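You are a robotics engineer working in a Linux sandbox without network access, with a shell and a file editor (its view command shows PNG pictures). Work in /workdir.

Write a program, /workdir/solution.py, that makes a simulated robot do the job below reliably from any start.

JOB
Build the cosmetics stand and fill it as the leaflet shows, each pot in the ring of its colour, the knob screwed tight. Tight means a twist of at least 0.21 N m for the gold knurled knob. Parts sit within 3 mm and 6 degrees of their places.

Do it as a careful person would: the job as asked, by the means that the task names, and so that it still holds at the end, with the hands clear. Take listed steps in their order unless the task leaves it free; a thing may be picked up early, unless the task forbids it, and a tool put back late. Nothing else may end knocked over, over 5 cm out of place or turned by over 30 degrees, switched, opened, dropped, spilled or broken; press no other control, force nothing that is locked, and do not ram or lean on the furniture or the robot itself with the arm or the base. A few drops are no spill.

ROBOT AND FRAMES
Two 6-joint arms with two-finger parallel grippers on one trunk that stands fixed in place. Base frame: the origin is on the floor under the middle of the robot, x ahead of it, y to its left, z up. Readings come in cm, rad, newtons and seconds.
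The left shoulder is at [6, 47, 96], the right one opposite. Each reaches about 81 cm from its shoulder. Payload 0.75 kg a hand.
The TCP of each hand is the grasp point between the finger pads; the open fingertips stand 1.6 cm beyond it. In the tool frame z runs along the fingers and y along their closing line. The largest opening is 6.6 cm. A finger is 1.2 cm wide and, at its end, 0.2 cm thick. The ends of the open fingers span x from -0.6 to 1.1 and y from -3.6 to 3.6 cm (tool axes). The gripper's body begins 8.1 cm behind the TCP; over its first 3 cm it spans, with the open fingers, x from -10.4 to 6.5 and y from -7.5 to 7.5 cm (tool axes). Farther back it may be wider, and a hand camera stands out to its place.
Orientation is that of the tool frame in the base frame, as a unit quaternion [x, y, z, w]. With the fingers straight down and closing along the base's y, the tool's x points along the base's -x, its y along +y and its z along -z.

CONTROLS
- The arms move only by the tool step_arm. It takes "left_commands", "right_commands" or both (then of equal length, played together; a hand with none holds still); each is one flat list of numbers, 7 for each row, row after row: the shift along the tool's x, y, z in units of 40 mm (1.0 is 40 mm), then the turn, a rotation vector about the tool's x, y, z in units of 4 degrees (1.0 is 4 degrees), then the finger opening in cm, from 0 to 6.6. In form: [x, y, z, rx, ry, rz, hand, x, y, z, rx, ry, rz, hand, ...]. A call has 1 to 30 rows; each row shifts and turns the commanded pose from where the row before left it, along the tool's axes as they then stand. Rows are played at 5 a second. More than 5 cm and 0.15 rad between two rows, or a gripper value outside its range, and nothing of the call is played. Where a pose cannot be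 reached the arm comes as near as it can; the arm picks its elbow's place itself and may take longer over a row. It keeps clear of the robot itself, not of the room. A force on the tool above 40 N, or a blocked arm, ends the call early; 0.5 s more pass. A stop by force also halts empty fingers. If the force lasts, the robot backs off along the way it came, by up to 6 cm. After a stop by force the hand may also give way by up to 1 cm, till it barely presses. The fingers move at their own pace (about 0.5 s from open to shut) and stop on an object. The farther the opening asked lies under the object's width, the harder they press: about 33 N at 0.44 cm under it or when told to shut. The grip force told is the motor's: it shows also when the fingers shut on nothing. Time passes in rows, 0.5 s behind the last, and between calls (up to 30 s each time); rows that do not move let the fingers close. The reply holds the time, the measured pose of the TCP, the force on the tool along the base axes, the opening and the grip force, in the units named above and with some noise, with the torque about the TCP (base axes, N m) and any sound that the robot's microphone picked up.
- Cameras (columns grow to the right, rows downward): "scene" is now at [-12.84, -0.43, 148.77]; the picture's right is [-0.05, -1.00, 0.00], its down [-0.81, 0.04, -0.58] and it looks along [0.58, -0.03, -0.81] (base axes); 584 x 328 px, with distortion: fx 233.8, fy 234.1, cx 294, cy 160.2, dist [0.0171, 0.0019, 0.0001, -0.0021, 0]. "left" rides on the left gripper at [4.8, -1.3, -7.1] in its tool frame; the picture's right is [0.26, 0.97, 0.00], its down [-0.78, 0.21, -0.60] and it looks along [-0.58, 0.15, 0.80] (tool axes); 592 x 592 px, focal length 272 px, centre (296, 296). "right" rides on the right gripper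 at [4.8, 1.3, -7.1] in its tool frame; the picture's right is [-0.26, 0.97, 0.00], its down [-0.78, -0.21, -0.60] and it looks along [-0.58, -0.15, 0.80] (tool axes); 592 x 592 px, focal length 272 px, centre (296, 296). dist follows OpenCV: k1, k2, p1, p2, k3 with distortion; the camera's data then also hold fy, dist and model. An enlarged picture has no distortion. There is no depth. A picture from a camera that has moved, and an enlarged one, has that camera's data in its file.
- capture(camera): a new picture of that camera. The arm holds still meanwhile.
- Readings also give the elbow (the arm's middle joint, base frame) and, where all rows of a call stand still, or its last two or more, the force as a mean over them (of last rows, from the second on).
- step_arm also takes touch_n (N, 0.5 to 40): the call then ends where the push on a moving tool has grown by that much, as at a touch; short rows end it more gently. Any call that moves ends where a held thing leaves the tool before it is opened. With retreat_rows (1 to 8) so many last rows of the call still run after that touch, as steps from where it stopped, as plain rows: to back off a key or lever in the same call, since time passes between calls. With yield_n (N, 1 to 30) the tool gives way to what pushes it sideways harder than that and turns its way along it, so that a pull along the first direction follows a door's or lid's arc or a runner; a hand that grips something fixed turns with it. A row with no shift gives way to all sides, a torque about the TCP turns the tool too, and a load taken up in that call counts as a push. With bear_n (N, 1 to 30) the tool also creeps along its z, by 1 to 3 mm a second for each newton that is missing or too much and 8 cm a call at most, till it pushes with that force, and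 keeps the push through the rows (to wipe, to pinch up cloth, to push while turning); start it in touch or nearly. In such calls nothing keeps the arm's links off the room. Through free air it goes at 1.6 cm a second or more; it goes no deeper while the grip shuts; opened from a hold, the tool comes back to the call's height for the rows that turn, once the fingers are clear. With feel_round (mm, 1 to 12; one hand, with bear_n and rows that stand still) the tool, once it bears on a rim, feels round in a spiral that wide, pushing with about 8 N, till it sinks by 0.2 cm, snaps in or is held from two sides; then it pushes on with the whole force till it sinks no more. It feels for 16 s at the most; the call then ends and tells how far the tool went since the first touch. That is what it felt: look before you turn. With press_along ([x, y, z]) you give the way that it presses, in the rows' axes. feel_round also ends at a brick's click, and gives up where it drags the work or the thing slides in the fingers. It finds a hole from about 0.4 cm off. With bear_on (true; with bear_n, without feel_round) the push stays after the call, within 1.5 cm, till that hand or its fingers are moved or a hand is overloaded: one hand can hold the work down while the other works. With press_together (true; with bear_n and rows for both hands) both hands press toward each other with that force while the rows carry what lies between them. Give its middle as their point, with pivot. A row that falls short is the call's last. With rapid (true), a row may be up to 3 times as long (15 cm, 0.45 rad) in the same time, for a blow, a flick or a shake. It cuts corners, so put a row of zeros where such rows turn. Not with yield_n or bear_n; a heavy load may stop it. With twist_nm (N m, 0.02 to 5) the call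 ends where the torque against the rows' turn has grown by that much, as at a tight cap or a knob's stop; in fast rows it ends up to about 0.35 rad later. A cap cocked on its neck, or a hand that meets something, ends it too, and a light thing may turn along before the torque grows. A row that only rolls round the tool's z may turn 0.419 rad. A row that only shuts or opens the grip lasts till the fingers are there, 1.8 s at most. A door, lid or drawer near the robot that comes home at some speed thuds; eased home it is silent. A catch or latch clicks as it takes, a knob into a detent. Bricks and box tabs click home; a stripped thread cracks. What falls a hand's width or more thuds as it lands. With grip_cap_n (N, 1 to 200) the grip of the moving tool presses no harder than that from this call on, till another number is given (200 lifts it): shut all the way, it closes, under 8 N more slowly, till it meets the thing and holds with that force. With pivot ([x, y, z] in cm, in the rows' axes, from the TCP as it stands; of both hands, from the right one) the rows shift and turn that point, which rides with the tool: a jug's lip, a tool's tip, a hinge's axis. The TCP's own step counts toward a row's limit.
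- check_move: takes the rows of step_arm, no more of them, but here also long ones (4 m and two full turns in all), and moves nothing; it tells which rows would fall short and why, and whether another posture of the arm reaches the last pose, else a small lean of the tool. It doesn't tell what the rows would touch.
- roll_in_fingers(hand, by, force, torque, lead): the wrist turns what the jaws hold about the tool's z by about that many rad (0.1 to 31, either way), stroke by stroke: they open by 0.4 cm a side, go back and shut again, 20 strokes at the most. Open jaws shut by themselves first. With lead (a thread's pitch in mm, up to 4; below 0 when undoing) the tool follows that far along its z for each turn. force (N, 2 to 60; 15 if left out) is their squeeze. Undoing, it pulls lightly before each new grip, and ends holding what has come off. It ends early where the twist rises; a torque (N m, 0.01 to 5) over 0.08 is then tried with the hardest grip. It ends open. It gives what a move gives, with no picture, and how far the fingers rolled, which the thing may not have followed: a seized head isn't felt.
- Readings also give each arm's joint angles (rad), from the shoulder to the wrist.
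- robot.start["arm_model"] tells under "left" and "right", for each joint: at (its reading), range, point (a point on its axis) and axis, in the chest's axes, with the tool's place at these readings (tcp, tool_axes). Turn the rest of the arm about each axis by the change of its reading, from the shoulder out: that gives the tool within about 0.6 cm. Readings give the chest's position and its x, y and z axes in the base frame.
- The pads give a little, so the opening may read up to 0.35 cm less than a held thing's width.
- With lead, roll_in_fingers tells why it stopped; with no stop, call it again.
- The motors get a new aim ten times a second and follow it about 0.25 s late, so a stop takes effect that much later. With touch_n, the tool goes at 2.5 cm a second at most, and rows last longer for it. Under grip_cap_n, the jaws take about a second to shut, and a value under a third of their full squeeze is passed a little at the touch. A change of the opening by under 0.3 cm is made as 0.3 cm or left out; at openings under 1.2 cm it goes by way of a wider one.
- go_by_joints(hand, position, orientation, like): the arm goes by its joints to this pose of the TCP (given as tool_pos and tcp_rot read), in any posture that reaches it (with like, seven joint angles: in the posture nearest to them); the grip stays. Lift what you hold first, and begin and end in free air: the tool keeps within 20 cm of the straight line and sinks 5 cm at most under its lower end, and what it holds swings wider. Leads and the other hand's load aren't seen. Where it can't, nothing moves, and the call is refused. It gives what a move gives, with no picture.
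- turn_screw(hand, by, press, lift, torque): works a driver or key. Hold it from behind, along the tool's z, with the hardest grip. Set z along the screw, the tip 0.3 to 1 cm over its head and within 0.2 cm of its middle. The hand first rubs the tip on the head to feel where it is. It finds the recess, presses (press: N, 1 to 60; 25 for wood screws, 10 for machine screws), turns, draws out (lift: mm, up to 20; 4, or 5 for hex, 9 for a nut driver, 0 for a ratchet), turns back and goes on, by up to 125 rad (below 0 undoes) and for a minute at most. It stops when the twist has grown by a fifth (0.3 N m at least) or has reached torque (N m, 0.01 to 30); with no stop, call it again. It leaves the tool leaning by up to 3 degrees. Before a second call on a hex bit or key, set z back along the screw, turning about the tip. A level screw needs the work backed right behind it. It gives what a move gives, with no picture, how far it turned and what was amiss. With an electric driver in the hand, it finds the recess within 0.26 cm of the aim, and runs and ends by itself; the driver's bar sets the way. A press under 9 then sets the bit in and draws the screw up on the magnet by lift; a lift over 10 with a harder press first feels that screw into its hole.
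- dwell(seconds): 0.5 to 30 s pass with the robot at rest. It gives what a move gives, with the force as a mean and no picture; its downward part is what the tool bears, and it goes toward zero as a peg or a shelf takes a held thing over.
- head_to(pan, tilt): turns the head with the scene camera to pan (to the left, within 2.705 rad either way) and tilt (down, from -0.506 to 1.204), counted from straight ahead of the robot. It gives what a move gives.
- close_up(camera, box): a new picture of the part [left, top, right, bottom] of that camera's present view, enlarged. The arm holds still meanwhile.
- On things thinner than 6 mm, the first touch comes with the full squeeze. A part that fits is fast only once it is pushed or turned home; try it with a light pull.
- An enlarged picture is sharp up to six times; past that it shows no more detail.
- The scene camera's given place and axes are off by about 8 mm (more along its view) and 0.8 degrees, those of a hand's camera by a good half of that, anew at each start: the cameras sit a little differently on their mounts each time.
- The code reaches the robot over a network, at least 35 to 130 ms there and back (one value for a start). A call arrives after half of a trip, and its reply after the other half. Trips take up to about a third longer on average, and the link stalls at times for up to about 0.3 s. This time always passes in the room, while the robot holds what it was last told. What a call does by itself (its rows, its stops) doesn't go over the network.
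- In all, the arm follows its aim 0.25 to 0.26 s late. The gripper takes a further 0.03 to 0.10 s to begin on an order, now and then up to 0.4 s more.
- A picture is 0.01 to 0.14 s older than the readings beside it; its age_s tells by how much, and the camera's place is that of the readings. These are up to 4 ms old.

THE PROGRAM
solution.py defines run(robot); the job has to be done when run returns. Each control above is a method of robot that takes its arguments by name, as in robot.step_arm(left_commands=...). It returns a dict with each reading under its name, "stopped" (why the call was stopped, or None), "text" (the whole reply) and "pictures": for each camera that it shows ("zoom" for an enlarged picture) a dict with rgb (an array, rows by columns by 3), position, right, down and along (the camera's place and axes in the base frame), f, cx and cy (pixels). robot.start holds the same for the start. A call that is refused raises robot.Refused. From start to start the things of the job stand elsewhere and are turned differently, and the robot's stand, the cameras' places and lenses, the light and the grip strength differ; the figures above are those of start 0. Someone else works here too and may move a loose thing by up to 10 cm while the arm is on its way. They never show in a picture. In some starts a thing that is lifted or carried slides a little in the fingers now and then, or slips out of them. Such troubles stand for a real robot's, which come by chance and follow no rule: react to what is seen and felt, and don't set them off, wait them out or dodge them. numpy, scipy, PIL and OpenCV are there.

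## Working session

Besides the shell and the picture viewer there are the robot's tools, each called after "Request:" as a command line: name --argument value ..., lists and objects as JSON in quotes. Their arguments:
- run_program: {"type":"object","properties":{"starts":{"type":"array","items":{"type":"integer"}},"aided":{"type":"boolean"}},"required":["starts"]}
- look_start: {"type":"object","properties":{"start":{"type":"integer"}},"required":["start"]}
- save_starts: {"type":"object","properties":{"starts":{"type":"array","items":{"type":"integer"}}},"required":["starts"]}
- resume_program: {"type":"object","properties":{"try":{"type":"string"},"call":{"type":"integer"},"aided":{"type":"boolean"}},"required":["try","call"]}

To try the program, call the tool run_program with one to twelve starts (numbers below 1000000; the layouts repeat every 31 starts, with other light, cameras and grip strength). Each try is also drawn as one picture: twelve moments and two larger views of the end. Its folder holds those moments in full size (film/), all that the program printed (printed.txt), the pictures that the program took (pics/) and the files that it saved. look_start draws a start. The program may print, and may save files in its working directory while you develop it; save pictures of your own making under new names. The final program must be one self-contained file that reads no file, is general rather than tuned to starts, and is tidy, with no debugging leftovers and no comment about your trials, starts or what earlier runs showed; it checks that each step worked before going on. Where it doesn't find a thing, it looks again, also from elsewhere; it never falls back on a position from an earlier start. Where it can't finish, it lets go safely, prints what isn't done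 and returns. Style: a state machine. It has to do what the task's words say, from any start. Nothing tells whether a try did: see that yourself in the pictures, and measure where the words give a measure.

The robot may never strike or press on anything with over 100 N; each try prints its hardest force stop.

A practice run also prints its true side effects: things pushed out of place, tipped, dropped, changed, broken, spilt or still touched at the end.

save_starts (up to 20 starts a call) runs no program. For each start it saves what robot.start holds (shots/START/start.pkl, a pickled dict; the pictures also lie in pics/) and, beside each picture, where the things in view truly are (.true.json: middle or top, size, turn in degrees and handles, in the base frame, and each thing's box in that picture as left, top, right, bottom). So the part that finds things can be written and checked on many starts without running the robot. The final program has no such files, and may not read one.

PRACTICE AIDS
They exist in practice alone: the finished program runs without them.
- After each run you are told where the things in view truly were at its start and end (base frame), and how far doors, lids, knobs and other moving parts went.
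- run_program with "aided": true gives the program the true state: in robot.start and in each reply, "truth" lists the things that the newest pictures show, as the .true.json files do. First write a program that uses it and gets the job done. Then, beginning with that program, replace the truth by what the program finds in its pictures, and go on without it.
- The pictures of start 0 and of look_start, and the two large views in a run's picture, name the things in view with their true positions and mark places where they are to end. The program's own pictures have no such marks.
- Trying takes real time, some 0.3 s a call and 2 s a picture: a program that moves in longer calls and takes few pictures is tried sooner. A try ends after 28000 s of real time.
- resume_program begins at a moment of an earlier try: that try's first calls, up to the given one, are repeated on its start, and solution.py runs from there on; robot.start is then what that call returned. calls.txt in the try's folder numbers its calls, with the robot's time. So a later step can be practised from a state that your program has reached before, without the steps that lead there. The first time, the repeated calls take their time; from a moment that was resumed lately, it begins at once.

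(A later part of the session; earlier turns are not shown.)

View /workdir/v/a.png

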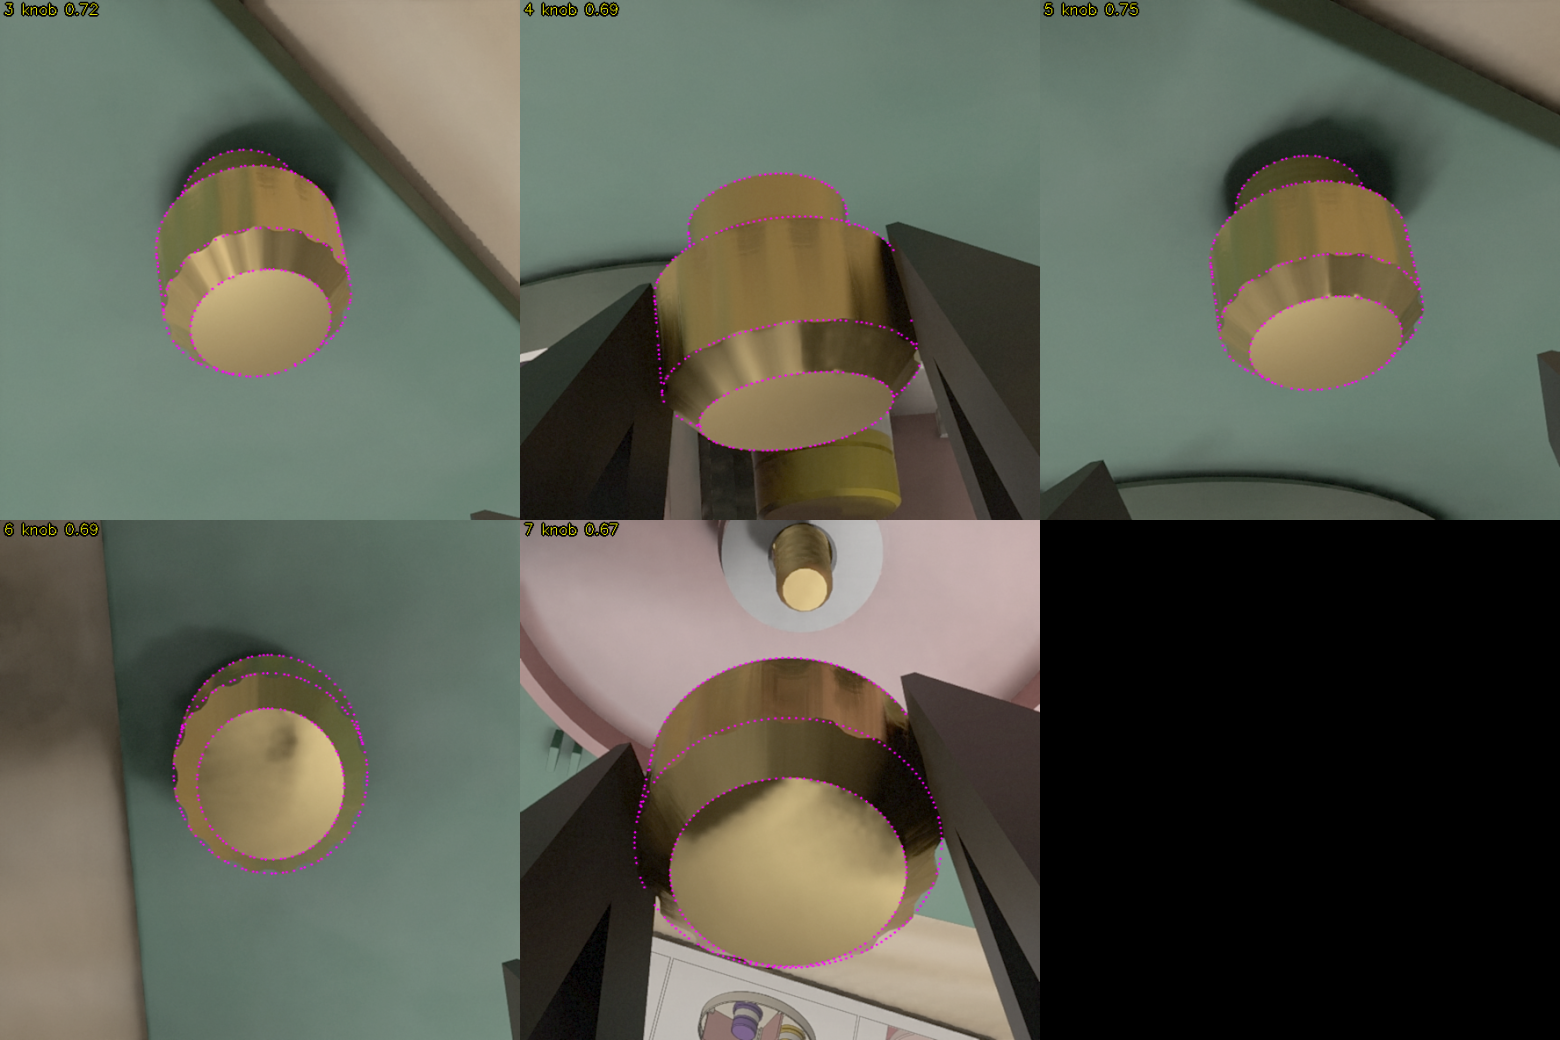

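```bash
cd /workdir; ls; wc -l src/*.py; cat dev/opt.py; cat build.sh
```

```text
build.sh
dev
mont.py
pics
rp.sh
runs
shots
solution.py
src
start0
v
   118 src/a_geom.py
   130 src/b_shape.py
   284 src/c_parts.py
   244 src/d_vision.py
   288 src/e_arm.py
   327 src/f_world.py
    58 src/g_cal.py
   356 src/h_plan.py
   557 src/i_job.py
  2362 total
def _p(job):
    for t in job.world.parts:
        if t.seat is not None and t.kind in (WASHER,DISH): t.seat=shift(z=t.kind.level)
OPT=dict(resume='/workdir/runs/024_start0/snap/0845_SURVEY.pk',patch=_p,stop=lambda j,s: s is State.SCREW or s is State.RECOVER)
#!/bin/sh
# build.sh [extra dev files...] -> solution.py
cd /workdir; cat src/*.py "$@" > solution.py; python3 -c "import ast;ast.parse(open('solution.py').read())"; wc -l solution.py
```

```bash
cd /workdir; cat src/i_job.py
```

```text
# ------------------------------------------------------------------ the job

class State(Enum):
    STOW = auto()
    LOCATE = auto()
    CALIBRATE = auto()
    SURVEY = auto()
    SEARCH = auto()
    CHOOSE = auto()
    HAUL = auto()
    PUSH = auto()
    PICK = auto()
    CARRY = auto()
    INSERT = auto()
    REPLAN = auto()
    SET_DOWN = auto()
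    RELEASE = auto()
    SCREW = auto()
    RECOVER = auto()
    GIVE_UP = auto()
    FINISH = auto()


class Job:
    """The state machine: each state is the method of its name, and returns the next state."""

    SEEN = 0.45           # the least share of a thing's edges that a picture has to show
    PATIENCE = 12         # troubles and moves that may pass with no part getting onto the stand
    SEARCH_ORDER = [TRAY, DISH, DIVIDER, *POTS, LIPSTICK, COLUMN, SPACER, WASHER, KNOB]

    def __init__(self, robot):
        self.robot, self.world = robot, World()
        self.arms = [Arm(robot, side, robot.start["chest position"]) for side in ("left", "right")]
        self.head = None
        self.calibrated = False
        self.move = None          # the move that is under way
        self.hold = None          # the pose of its thing in the tool's frame, while it is held
        self.way_out = None       # a tool pose straight toward which the working arm gets clear
        self.failed = None        # the state in which the last trouble came
        self.setbacks = 0

    def run(self, state=State.STOW):
        while state:
            if self.setbacks > self.PATIENCE + 5:
                state = State.GIVE_UP
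            try:
                state = getattr(self, state.name.lower())()
            except Trouble as trouble:
                print(f"{state.name.lower()}: {trouble}")
                self.failed, self.setbacks = state, self.setbacks + 1
                state = None if state is State.GIVE_UP else State.RECOVER
        missing = Counter(thing.kind.name for thing in self.world.loose)
        print("not done: " + ", ".join(f"{count} x {name}" for name, count in missing.items()) if missing else "done")

    @property
    def planner(self):
        return Planner(self.world, self.arms)

    @property
    def arm(self):
        return self.move.pick.arm

    @property
    def thing(self):
        return self.move.thing

    @property
    def held(self):
        """The pose of the thing in the hand."""
        return self.arm.pose @ self.hold

    def go(self, arm, posture):
        """Takes an arm, with what it holds, on a free way to a posture."""
        if self.hold is not None and arm is self.arm:
            route = self.planner.route(arm, arm.joints, posture, arm.width, self.thing, self.hold)
        else:
            route = self.planner.route(arm, arm.joints, posture, max(arm.opening, arm.width))
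        if not route:
            raise Trouble(f"there is no free way for the {arm.side} arm")
        arm.travel(route)

    def park(self, keep=None):
        for arm in self.arms:
            if arm is not keep and np.abs(arm.joints - arm.park).max() > 0.15:
                self.go(arm, arm.park)

    # ---- getting to know the place

    def stow(self):
        for arm in self.arms:
            arm.stow()
            arm.find_mount()
        return State.LOCATE

    def overview(self):
        corners = np.array(list(product((19, 80), (-56, 60), (74, 82))))
        return self.head.look(corners, 3, 2)

    def locate(self):
        self.head = Head(self.robot, pan=0.1 * (0, 1, -1)[self.setbacks % 3])
        world, view = self.world, self.overview()
        world.foot.pose, world.mat = None, find_mat(view)
        if world.mat is None:
            raise Trouble("the mat is not to be seen")
        foot = Finder(world, view).find(world.foot, self.SEEN)
        if foot is None:
            raise Trouble("the stand's foot is not to be seen")
        world.foot.pose = upright(foot, MAT)
        fit = Fitter([view], world.stand(), middle=UP * 2).find(world.foot.pose, spread(1.5, 1.0, 1.0, 2), 5)
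        self.head.correction = world.foot.pose @ inverse(fit.pose)
        view.pose = self.head.correction @ view.pose
        guess = upright(self.head.correction @ world.mat, MAT)
        world.mat = Fitter([view], [(World.MAT_SHAPE, np.eye(4))]).find(guess, spread(1, 0, 0, 2)).pose
        world.rings = Finder(world, view).ring_colours()
        return State.CALIBRATE

    def calibrate(self):
        world = self.world
        for arm in self.arms:
            calibration, solids = Calibration(arm, world.foot.pose), world.solids()

            def is_free(q):
                balls = arm.bulk(q, Arm.OPEN)
                return (balls[:-6, 2] - balls[:-6, 3]).min() > 100 and world.clearance(balls + (0, 0, 0, 2), solids) > 2.5

            postures = calibration.viewpoints(is_free, 11)
            wanted, spare = postures[:7], postures[7:]
            while wanted:
                q = wanted.pop(np.argmin([np.abs(p - arm.joints).max() for p in wanted]))
                direct = all(is_free(p) for p in np.linspace(arm.joints, q, 9)[1:-1])
                arm.travel([q] if direct else [arm.park, q])
                whole, screens = arm.look(), [arm.screen()]
                doubt = spread(2, 1.5, 3.5) if len(calibration.sightings) < 3 else spread(1, 1, 2)
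                fit = Fitter([whole], world.stand(), screens, UP * 2).find(world.foot.pose, doubt, 5)
                near = arm.look(apply(fit.pose, FOOT.outline[FOOT.outline[:, 2] < 11]), 0.5)
                fit = Fitter([whole, near], world.stand(), screens, UP * 2).refine(fit.pose, fit.pose, spread(1, 1, 3))
                if fit.match > 0.55:
                    calibration.add(near, fit.pose)
                if not wanted and spare and calibration.agreeing() < 6:
                    wanted.append(spare.pop(0))
            arm.travel([arm.park])
            if calibration.agreeing() < 4:
                raise Trouble(f"the {arm.side} hand's views of the foot do not agree")
        self.calibrated = True
        return State.SURVEY

    def survey(self):
        """Checks in a picture of the table that all is where it was, and looks for what is not."""
        world = self.world
        self.park()
        finder = Finder(world, self.overview(), mirages=world.mirages)
        stand = finder.stand(self.SEEN)
        if stand is None:
            raise Trouble("the stand is not to be seen")
        world.foot.pose = stand
        if self.hold is not None:
            self.thing.pose = self.held
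        for thing in world.loose:
            if thing.pose is not None and not self.holds(thing):
                thing.pose = finder.confirm(thing, self.SEEN)
        self.find_missing(finder)
        if self.hold is not None:
            return State.REPLAN
        if not world.due() or self.setbacks > self.PATIENCE:
            return State.FINISH
        return State.CHOOSE if self.ready() else State.SEARCH

    def holds(self, thing):
        return self.hold is not None and thing is self.thing

    def ready(self):
        """The parts that are due and whose places are known."""
        return [thing for thing in self.world.due() if thing.pose is not None]

    def find_missing(self, finder):
        for thing in sorted(self.world.loose, key=lambda t: self.SEARCH_ORDER.index(t.kind)):
            if thing.pose is None:
                thing.pose = finder.find(thing, self.SEEN)

    def search(self):
        """Looks over the table with the hands' cameras till a part that is due shows."""
        for radius, arm in product((27, 47), self.arms):
            self.park(arm)
            for waist in np.array([-0.2, -0.65, -1.05]) * arm.hand:
                tool = arm.base @ spin(waist) @ pose(rot_y(np.pi - 0.3), (radius, 0, 8))
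                if self.planner.route(arm, arm.joints, arm.posture(tool), Arm.OPEN):
                    arm.opening = Arm.OPEN
                    self.go(arm, arm.posture(tool))
                    self.find_missing(Finder(self.world, arm.look(), [arm.screen()]))
                    if self.ready():
                        return State.CHOOSE
        self.setbacks += 3
        raise Trouble(f"the {self.world.due()[0].kind.name} is not to be seen")

    def doubt(self, thing):
        """Forgets where a part was seen."""
        self.world.mirages.append((thing.kind, thing.pose))
        thing.pose = None

    # ---- one move

    def choose(self):
        things = self.ready()
        self.move = self.planner.next_move(things)
        if not self.move:
            for thing in things:
                self.doubt(thing)
            raise Trouble(f"there is no way to move the {things[0].kind.name}")
        self.setbacks += not self.move.onto_stand
        self.park(self.arm)
        if self.thing is not self.world.foot:
            return State.PICK
        return State.PUSH if self.move.pick.grip in PUSHES else State.HAUL

    def sight_stand(self, arm, views, doubt):
        """Puts the stand's pose right by what a hand's camera shows."""
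        world = self.world
        others = world.screens([world.foot]) + [arm.screen()]
        fit = Fitter(views, world.stand(), others, UP * 2).find(world.foot.pose, doubt)
        if fit.count > 60:
            if fit.match < self.SEEN + 0.1:
                raise Trouble("the stand is not where it was")
            world.foot.pose = fit.pose
        return fit

    def sight(self, arm, views, thing, doubt):
        """A part's pose, near the known one, by what a hand's camera shows."""
        others = self.world.screens([thing]) + [arm.screen()]
        return Fitter(views, [(thing.kind.shape, np.eye(4))], others, thing.kind.middle).find(thing.pose, doubt)

    def approach(self, visit):
        arm = visit.arm
        arm.opening = visit.opening
        self.go(arm, arm.posture(visit.near))
        self.way_out = visit.near

    def reach(self, visit):
        """Takes the hand from its way in to the thing."""
        arm, tool, way = visit.arm, visit.tool, -unit(visit.back)
        arm.settle(np.eye(4), shift(*way * -3.5) @ tool, (0.2, 0.12, 0.3), way, rounds=4)
        for short, step in ((0.9, 1.0), (0.3, 0.35), (0.0, 0.35)):
            left = (tool - arm.pose)[:3, 3]
            if left @ way > short + 0.1:
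                arm.glide(left - way * short, step=step)
        if apart(arm.pose, tool)[0] > 0.45:
            raise Trouble(f"the hand does not get to the {self.thing.kind.name}")

    def grasp(self, visit):
        arm = visit.arm
        self.reach(visit)
        hold = inverse(arm.pose) @ visit.place
        hold[1, 3] = inverse(visit.grip.tool)[1, 3]
        arm.grip(0.0, grip_cap_n=self.thing.kind.squeeze)
        if not max(-0.45, Arm.EMPTY - visit.grip.width) < arm.width - visit.grip.width < 0.3:
            raise Trouble(f"the {self.thing.kind.name} is not well in the hand")
        self.hold = hold

    @property
    def has_slipped(self):
        return self.arm.width < max(Arm.EMPTY, 0.3 * self.move.pick.grip.width)

    def check_grip(self):
        if self.has_slipped:
            raise Trouble(f"the {self.thing.kind.name} has slipped out")

    def let_go(self, visit):
        arm = visit.arm
        arm.grip(visit.opening)
        self.hold, self.way_out = None, shift(*visit.back) @ arm.pose
        arm.glide(UP * Arm.SLACK * 0.7, visit.back)
        self.way_out = None

    def approach_stand(self):
        """Takes the hand near the stand, and returns the move's starting place in the foot's frame."""
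        visit, foot = self.move.pick, self.world.foot
        known = inverse(foot.pose) @ visit.place
        self.approach(visit)
        self.sight_stand(self.arm, [self.arm.look()], spread(0.5, 0.1, 0.3, 2))
        visit.place = foot.pose @ known
        return known

    def push(self):
        """Slides the stand over the mat, with the shut fingers against its rim."""
        move, arm, foot = self.move, self.arm, self.world.foot
        self.approach_stand()
        arm.grip(0.0)
        self.reach(move.pick)
        start, way = foot.pose, (move.put.place - move.pick.place)[:3, 3] * (1, 1, 0)
        try:
            for tool in line(move.pick.tool, way + unit(way), 1.5)[1:]:
                arm.glide((tool - arm.pose)[:3, 3], step=0.5)
                if apart(arm.pose, tool)[0] > 3.5:
                    raise Trouble("the stand does not slide")
        finally:
            foot.pose = shift(*(arm.pose - move.pick.tool)[:3, 3] * (1, 1, 0)) @ start
            arm.draw(-unit(way) * 1.5)
            self.way_out = None
            arm.draw(move.put.back)
        with suppress(Trouble):
            self.sight_stand(arm, [arm.look()], spread(1.5, 0.1, 0.3, 10))
        return State.SURVEY

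    def haul(self):
        """Lifts the stand a little by its post, and sets it down elsewhere."""
        move, arm, foot = self.move, self.arm, self.world.foot
        known = self.approach_stand()
        self.grasp(move.pick)
        low = arm.pose[2, 3]
        arm.draw(UP * move.pick.rise, step=0.7)
        self.check_grip()
        foot.pose = move.put.place @ inverse(known)
        arm.steer(shift(z=arm.pose[2, 3] - low) @ move.put.place @ inverse(self.hold), step=0.8)
        self.bring_down(low)
        foot.pose = upright(self.held @ inverse(known), MAT)
        self.let_go(move.put)
        with suppress(Trouble):
            self.sight_stand(arm, [arm.look()], spread(1.0, 0.1, 0.3, 8))
        return State.SURVEY

    def bring_down(self, height):
        """Lowers the hand to a height, or till its load stands."""
        arm = self.arm
        arm.glide(-UP * (0.5 * Arm.SLACK + max(arm.pose[2, 3] - height - 0.5, 0)), step=0.5)
        for _ in range(8):
            before = arm.pose[2, 3]
            if before < height + 0.1:
                return
            arm.glide(-UP * 0.4, step=0.3)
            if before - arm.pose[2, 3] < 0.15 and before < height + 0.8:
                return

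    def pick(self):
        visit, arm, thing = self.move.pick, self.arm, self.thing
        known, lying = inverse(thing.pose) @ visit.place, lean_of(thing.pose) > 1
        self.approach(visit)
        view = arm.look(apply(thing.pose, thing.kind.outline), 2.0)
        fit = self.sight(arm, [view], thing, spread(0.6, 0.1 if thing.kind is DIVIDER else 0.4, 2,
                                                    5 if thing.kind.folds or lying else 0))
        if fit.match < self.SEEN:
            self.doubt(thing)
            thing.pose = Finder(self.world, arm.look(), [arm.screen()]).find(thing, self.SEEN + 0.1)
            if thing.pose is None:
                raise Trouble(f"the {thing.kind.name} is not where it was")
            self.way_out, self.setbacks = None, self.setbacks + 1
            return State.CHOOSE
        distance, angle = apart(thing.pose, fit.pose)
        thing.pose = fit.pose
        if distance > 1.2 or angle > 9 * DEG:
            self.way_out, self.setbacks = None, self.setbacks + 1
            return State.CHOOSE
        visit.place = thing.pose @ known
        self.grasp(visit)
        self.way_out = shift(z=visit.rise) @ arm.pose
        arm.glide(UP * (visit.rise + Arm.SLACK), step=1.0)
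        self.way_out = None
        self.check_grip()
        return State.CARRY

    def carry(self):
        self.go(self.arm, self.arm.posture(self.move.put.above))
        self.way_out = self.move.put.above
        self.check_grip()
        return State.INSERT if self.move.onto_stand else State.SET_DOWN

    def measure(self, doubt):
        """Finds how the part lies in the hand, and where the stand is."""
        arm, thing = self.arm, self.thing
        points = apply(self.held, thing.kind.outline)
        views = [arm.look(), arm.look(np.r_[points, points - UP * 2], 0.5)]
        thing.pose = self.held
        for wide in (doubt, 1.0):
            fit = self.sight(arm, views, thing, spread(wide, wide, 12 * wide))
            if fit.match > self.SEEN:
                break
        else:
            raise Trouble(f"the {thing.kind.name} is not to be seen in the hand")
        thing.pose, self.hold = fit.pose, inverse(arm.pose) @ fit.pose
        if self.move.onto_stand:
            self.sight_stand(arm, views, spread(2 * doubt, 0.1, 0.2, 12 * doubt))
            for host in self.world.parts:
                if (host.kind, thing.kind) in ((COLUMN, DIVIDER), (TRAY, LIPSTICK)):
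                    self.sight_seat(arm, views, host, host.seat, spread(0.05, 0, 0, 1))

    def sight_seat(self, arm, views, thing, seat, doubt):
        """Puts a part on the stand, as near to a seat as the views show it."""
        foot = self.world.foot.pose
        thing.seat, thing.pose = None, foot @ seat
        fit = self.sight(arm, views, thing, doubt)
        found = inverse(foot) @ fit.pose if fit.match > self.SEEN else seat
        thing.seat = upright(found, seat[2, 3])
        return fit

    def seat(self):
        """The seat that the held part is to take, in the foot's frame."""
        wanted = inverse(self.world.foot.pose) @ self.move.put.place
        return min(self.world.seats(self.thing.kind), key=lambda seat: apart(seat, wanted)[0])

    def goal(self):
        """The pose that the held part is to take."""
        place = self.world.foot.pose @ self.seat() if self.move.onto_stand else self.move.put.place
        return self.thing.kind.turned_like(place, self.held)

    def height(self):
        """How far the held part is over its goal."""
        return (self.held - self.goal())[2, 3]

    def lead(self, x):
        """A frame in the part at x along its seat, and its goal, which leaves that end of the part some room."""
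        goal = self.goal()
        frame = inverse(goal) @ self.world.foot.pose @ self.seat() @ shift(x) if x else np.eye(4)
        return frame, goal @ frame @ shift(-0.1 * np.sign(x))

    def aside(self, x):
        """The level shift that brings the held part's point at x over its goal."""
        frame, goal = self.lead(x)
        return (goal - self.held @ frame)[:3, 3] * (1, 1, 0)

    def lower(self, height, step, x=0.0):
        """Takes the held part down to a height over its goal, and tells whether it gets there."""
        while self.height() > height + 0.1:
            before = self.height()
            down = min(before - height + 0.05, 3.0)
            self.arm.glide(self.aside(x) * 0.7 * (down > 1.5) - UP * down, step=step)
            if before - self.height() < 0.6 * down - 0.1:
                return self.height() < height + 0.2
        return True

    def line_up(self, x, height):
        """Holds the part squarely over its goal, by its point at x."""
        kind = self.thing.kind
        for room in (1.4, 1.9, 1.9):
            frame, goal = self.lead(x)
            self.arm.settle(self.hold @ frame, shift(z=height) @ goal, kind.play)
            self.measure(0.1)
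            frame, goal = self.lead(x)
            miss = inverse(shift(z=height) @ goal) @ self.held @ frame
            if norm(miss[:3, 3] / kind.play) < room and lean_of(miss) < 1.5 * DEG:
                return

    def enter(self, x, top, free):
        """Brings the held part into a guide that begins this high over its seat; free is whether it is in none yet."""
        kind, inside = self.thing.kind, max(top - 0.6, self.thing.kind.drop)
        for _ in range(5):
            if free:
                self.line_up(x, top + 0.7)
            elif not self.lower(top + 0.4, 1.0, x):
                break
            if not self.lower(inside, 0.3, x):
                self.arm.feel(3, 6)
            if self.height() < top - 0.15 and self.lower(inside, 0.3, x):
                self.measure(0.15)
                if self.height() < inside + 0.25 and apart(self.held, self.goal())[1] < 4 * DEG:
                    return
            self.arm.draw(UP * (top + 1.2 - self.height()), step=0.7)
            self.measure(0.3)
            if not free:
                self.arm.glide(self.aside(x) * 1.5 - UP * Arm.SLACK)
        raise Trouble(f"the {kind.name} does not go in")

    def insert(self):
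        kind = self.thing.kind
        self.measure(0.3)
        distance, angle = apart(self.hold, inverse(self.move.put.grip.tool))
        if distance > 0.6 or angle > 5 * DEG:
            return State.REPLAN
        if kind is KNOB:
            return State.SCREW
        for number, (x, mouth) in enumerate(kind.mouths):
            self.enter(x, mouth - kind.level, number == 0)
        if not (self.lower(kind.drop + 0.5, 1.0, x) and self.lower(kind.drop, 0.3, x)):
            raise Trouble(f"the {kind.name} sticks on its way down")
        return State.RELEASE

    def replan(self):
        """Finds a goal for the part as it lies in the hand: its seat, or else a place on the mat."""
        move, self.way_out = self.move, None
        self.thing.pose = self.held
        grip = Grip(inverse(self.hold), move.pick.grip.width, 0.0)
        may_seat = self.thing.failures[move.pick.grip] < 2 and self.setbacks <= self.PATIENCE
        self.move = self.planner.from_hand(move, grip, may_seat) or move
        if self.move is move:
            raise Trouble(f"there is no place for the {self.thing.kind.name}")
        return State.CARRY

    def set_down(self):
        with suppress(Trouble):
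            self.measure(0.3)
        self.arm.settle(self.hold, shift(z=1.0) @ self.goal(), (0.5, 0.5, 0.4), rounds=3)
        self.lower(-0.05, 0.4)
        return State.RELEASE

    def release(self):
        """Lets the part go, and looks whether it stays where it should."""
        arm, thing, onto_stand = self.arm, self.thing, self.move.onto_stand
        seat, thing.pose = onto_stand and self.seat(), self.goal()
        self.let_go(self.move.put)
        views = [arm.look(), arm.look(apply(thing.pose, thing.kind.outline), 1.0)]
        if onto_stand:
            self.sight_stand(arm, views, spread(0.3, 0.1, 0.2, 1.5))
        yaw = 4 * bool(thing.kind.folds)
        loose = self.sight(arm, views, thing, spread(0.3, 0.3, 3, yaw))
        if onto_stand:
            fit = self.sight_seat(arm, views, thing, seat, spread(0.15, 0.04, 0.5, yaw))
            distance, angle = apart(seat, thing.seat)
            if fit.match > max(self.SEEN, 0.78 * loose.match) and distance < 0.27 and angle < 5 * DEG:
                self.setbacks = 0
                return State.SURVEY
        thing.seat, thing.pose = None, loose.pose if loose.match > self.SEEN else None
        if onto_stand or thing.pose is None:
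            raise Trouble(f"the {thing.kind.name} is not in its place")
        return State.SURVEY

    def screw(self):
        return None

    # ---- when a step has not worked

    def recover(self):
        """Gets the working hand clear, with the part if it still has it."""
        for arm in self.arms:
            arm.call("dwell", seconds=0.5)
        if not self.calibrated:
            return State.STOW
        if self.failed in (State.HAUL, State.PUSH, State.PICK, State.CARRY, State.INSERT, State.RELEASE, State.SCREW):
            self.thing.failures[self.move.pick.grip] += 1
        if self.hold is not None and self.thing is self.world.foot:
            self.bring_down((self.world.foot.pose @ self.move.pick.grip.tool)[2, 3])
            self.let_go(self.move.put)
        elif self.hold is not None and self.has_slipped:
            if self.failed is State.INSERT:
                return State.RELEASE
            self.hold = self.thing.pose = None
        if self.way_out is not None:
            way_out, self.way_out = self.way_out, None
            if self.hold is None:
                self.arm.grip(self.move.pick.opening)
            self.arm.glide((way_out - self.arm.pose)[:3, 3] + UP * Arm.SLACK, step=1.0)
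        return State.SURVEY

    def give_up(self):
        """Lets what is still in a hand down till it stands, before the hand opens."""
        if self.hold is not None:
            with suppress(Trouble):
                self.arm.glide(UP * (TABLE - self.arm.pose[2, 3]), touch_n=6)
            self.arm.grip(min(self.arm.width + 1.5, Arm.OPEN))
            self.hold = None
            self.arm.glide(UP * 15)
        self.park()

    def finish(self):
        self.park()


def run(robot):
    Job(robot).run()
```

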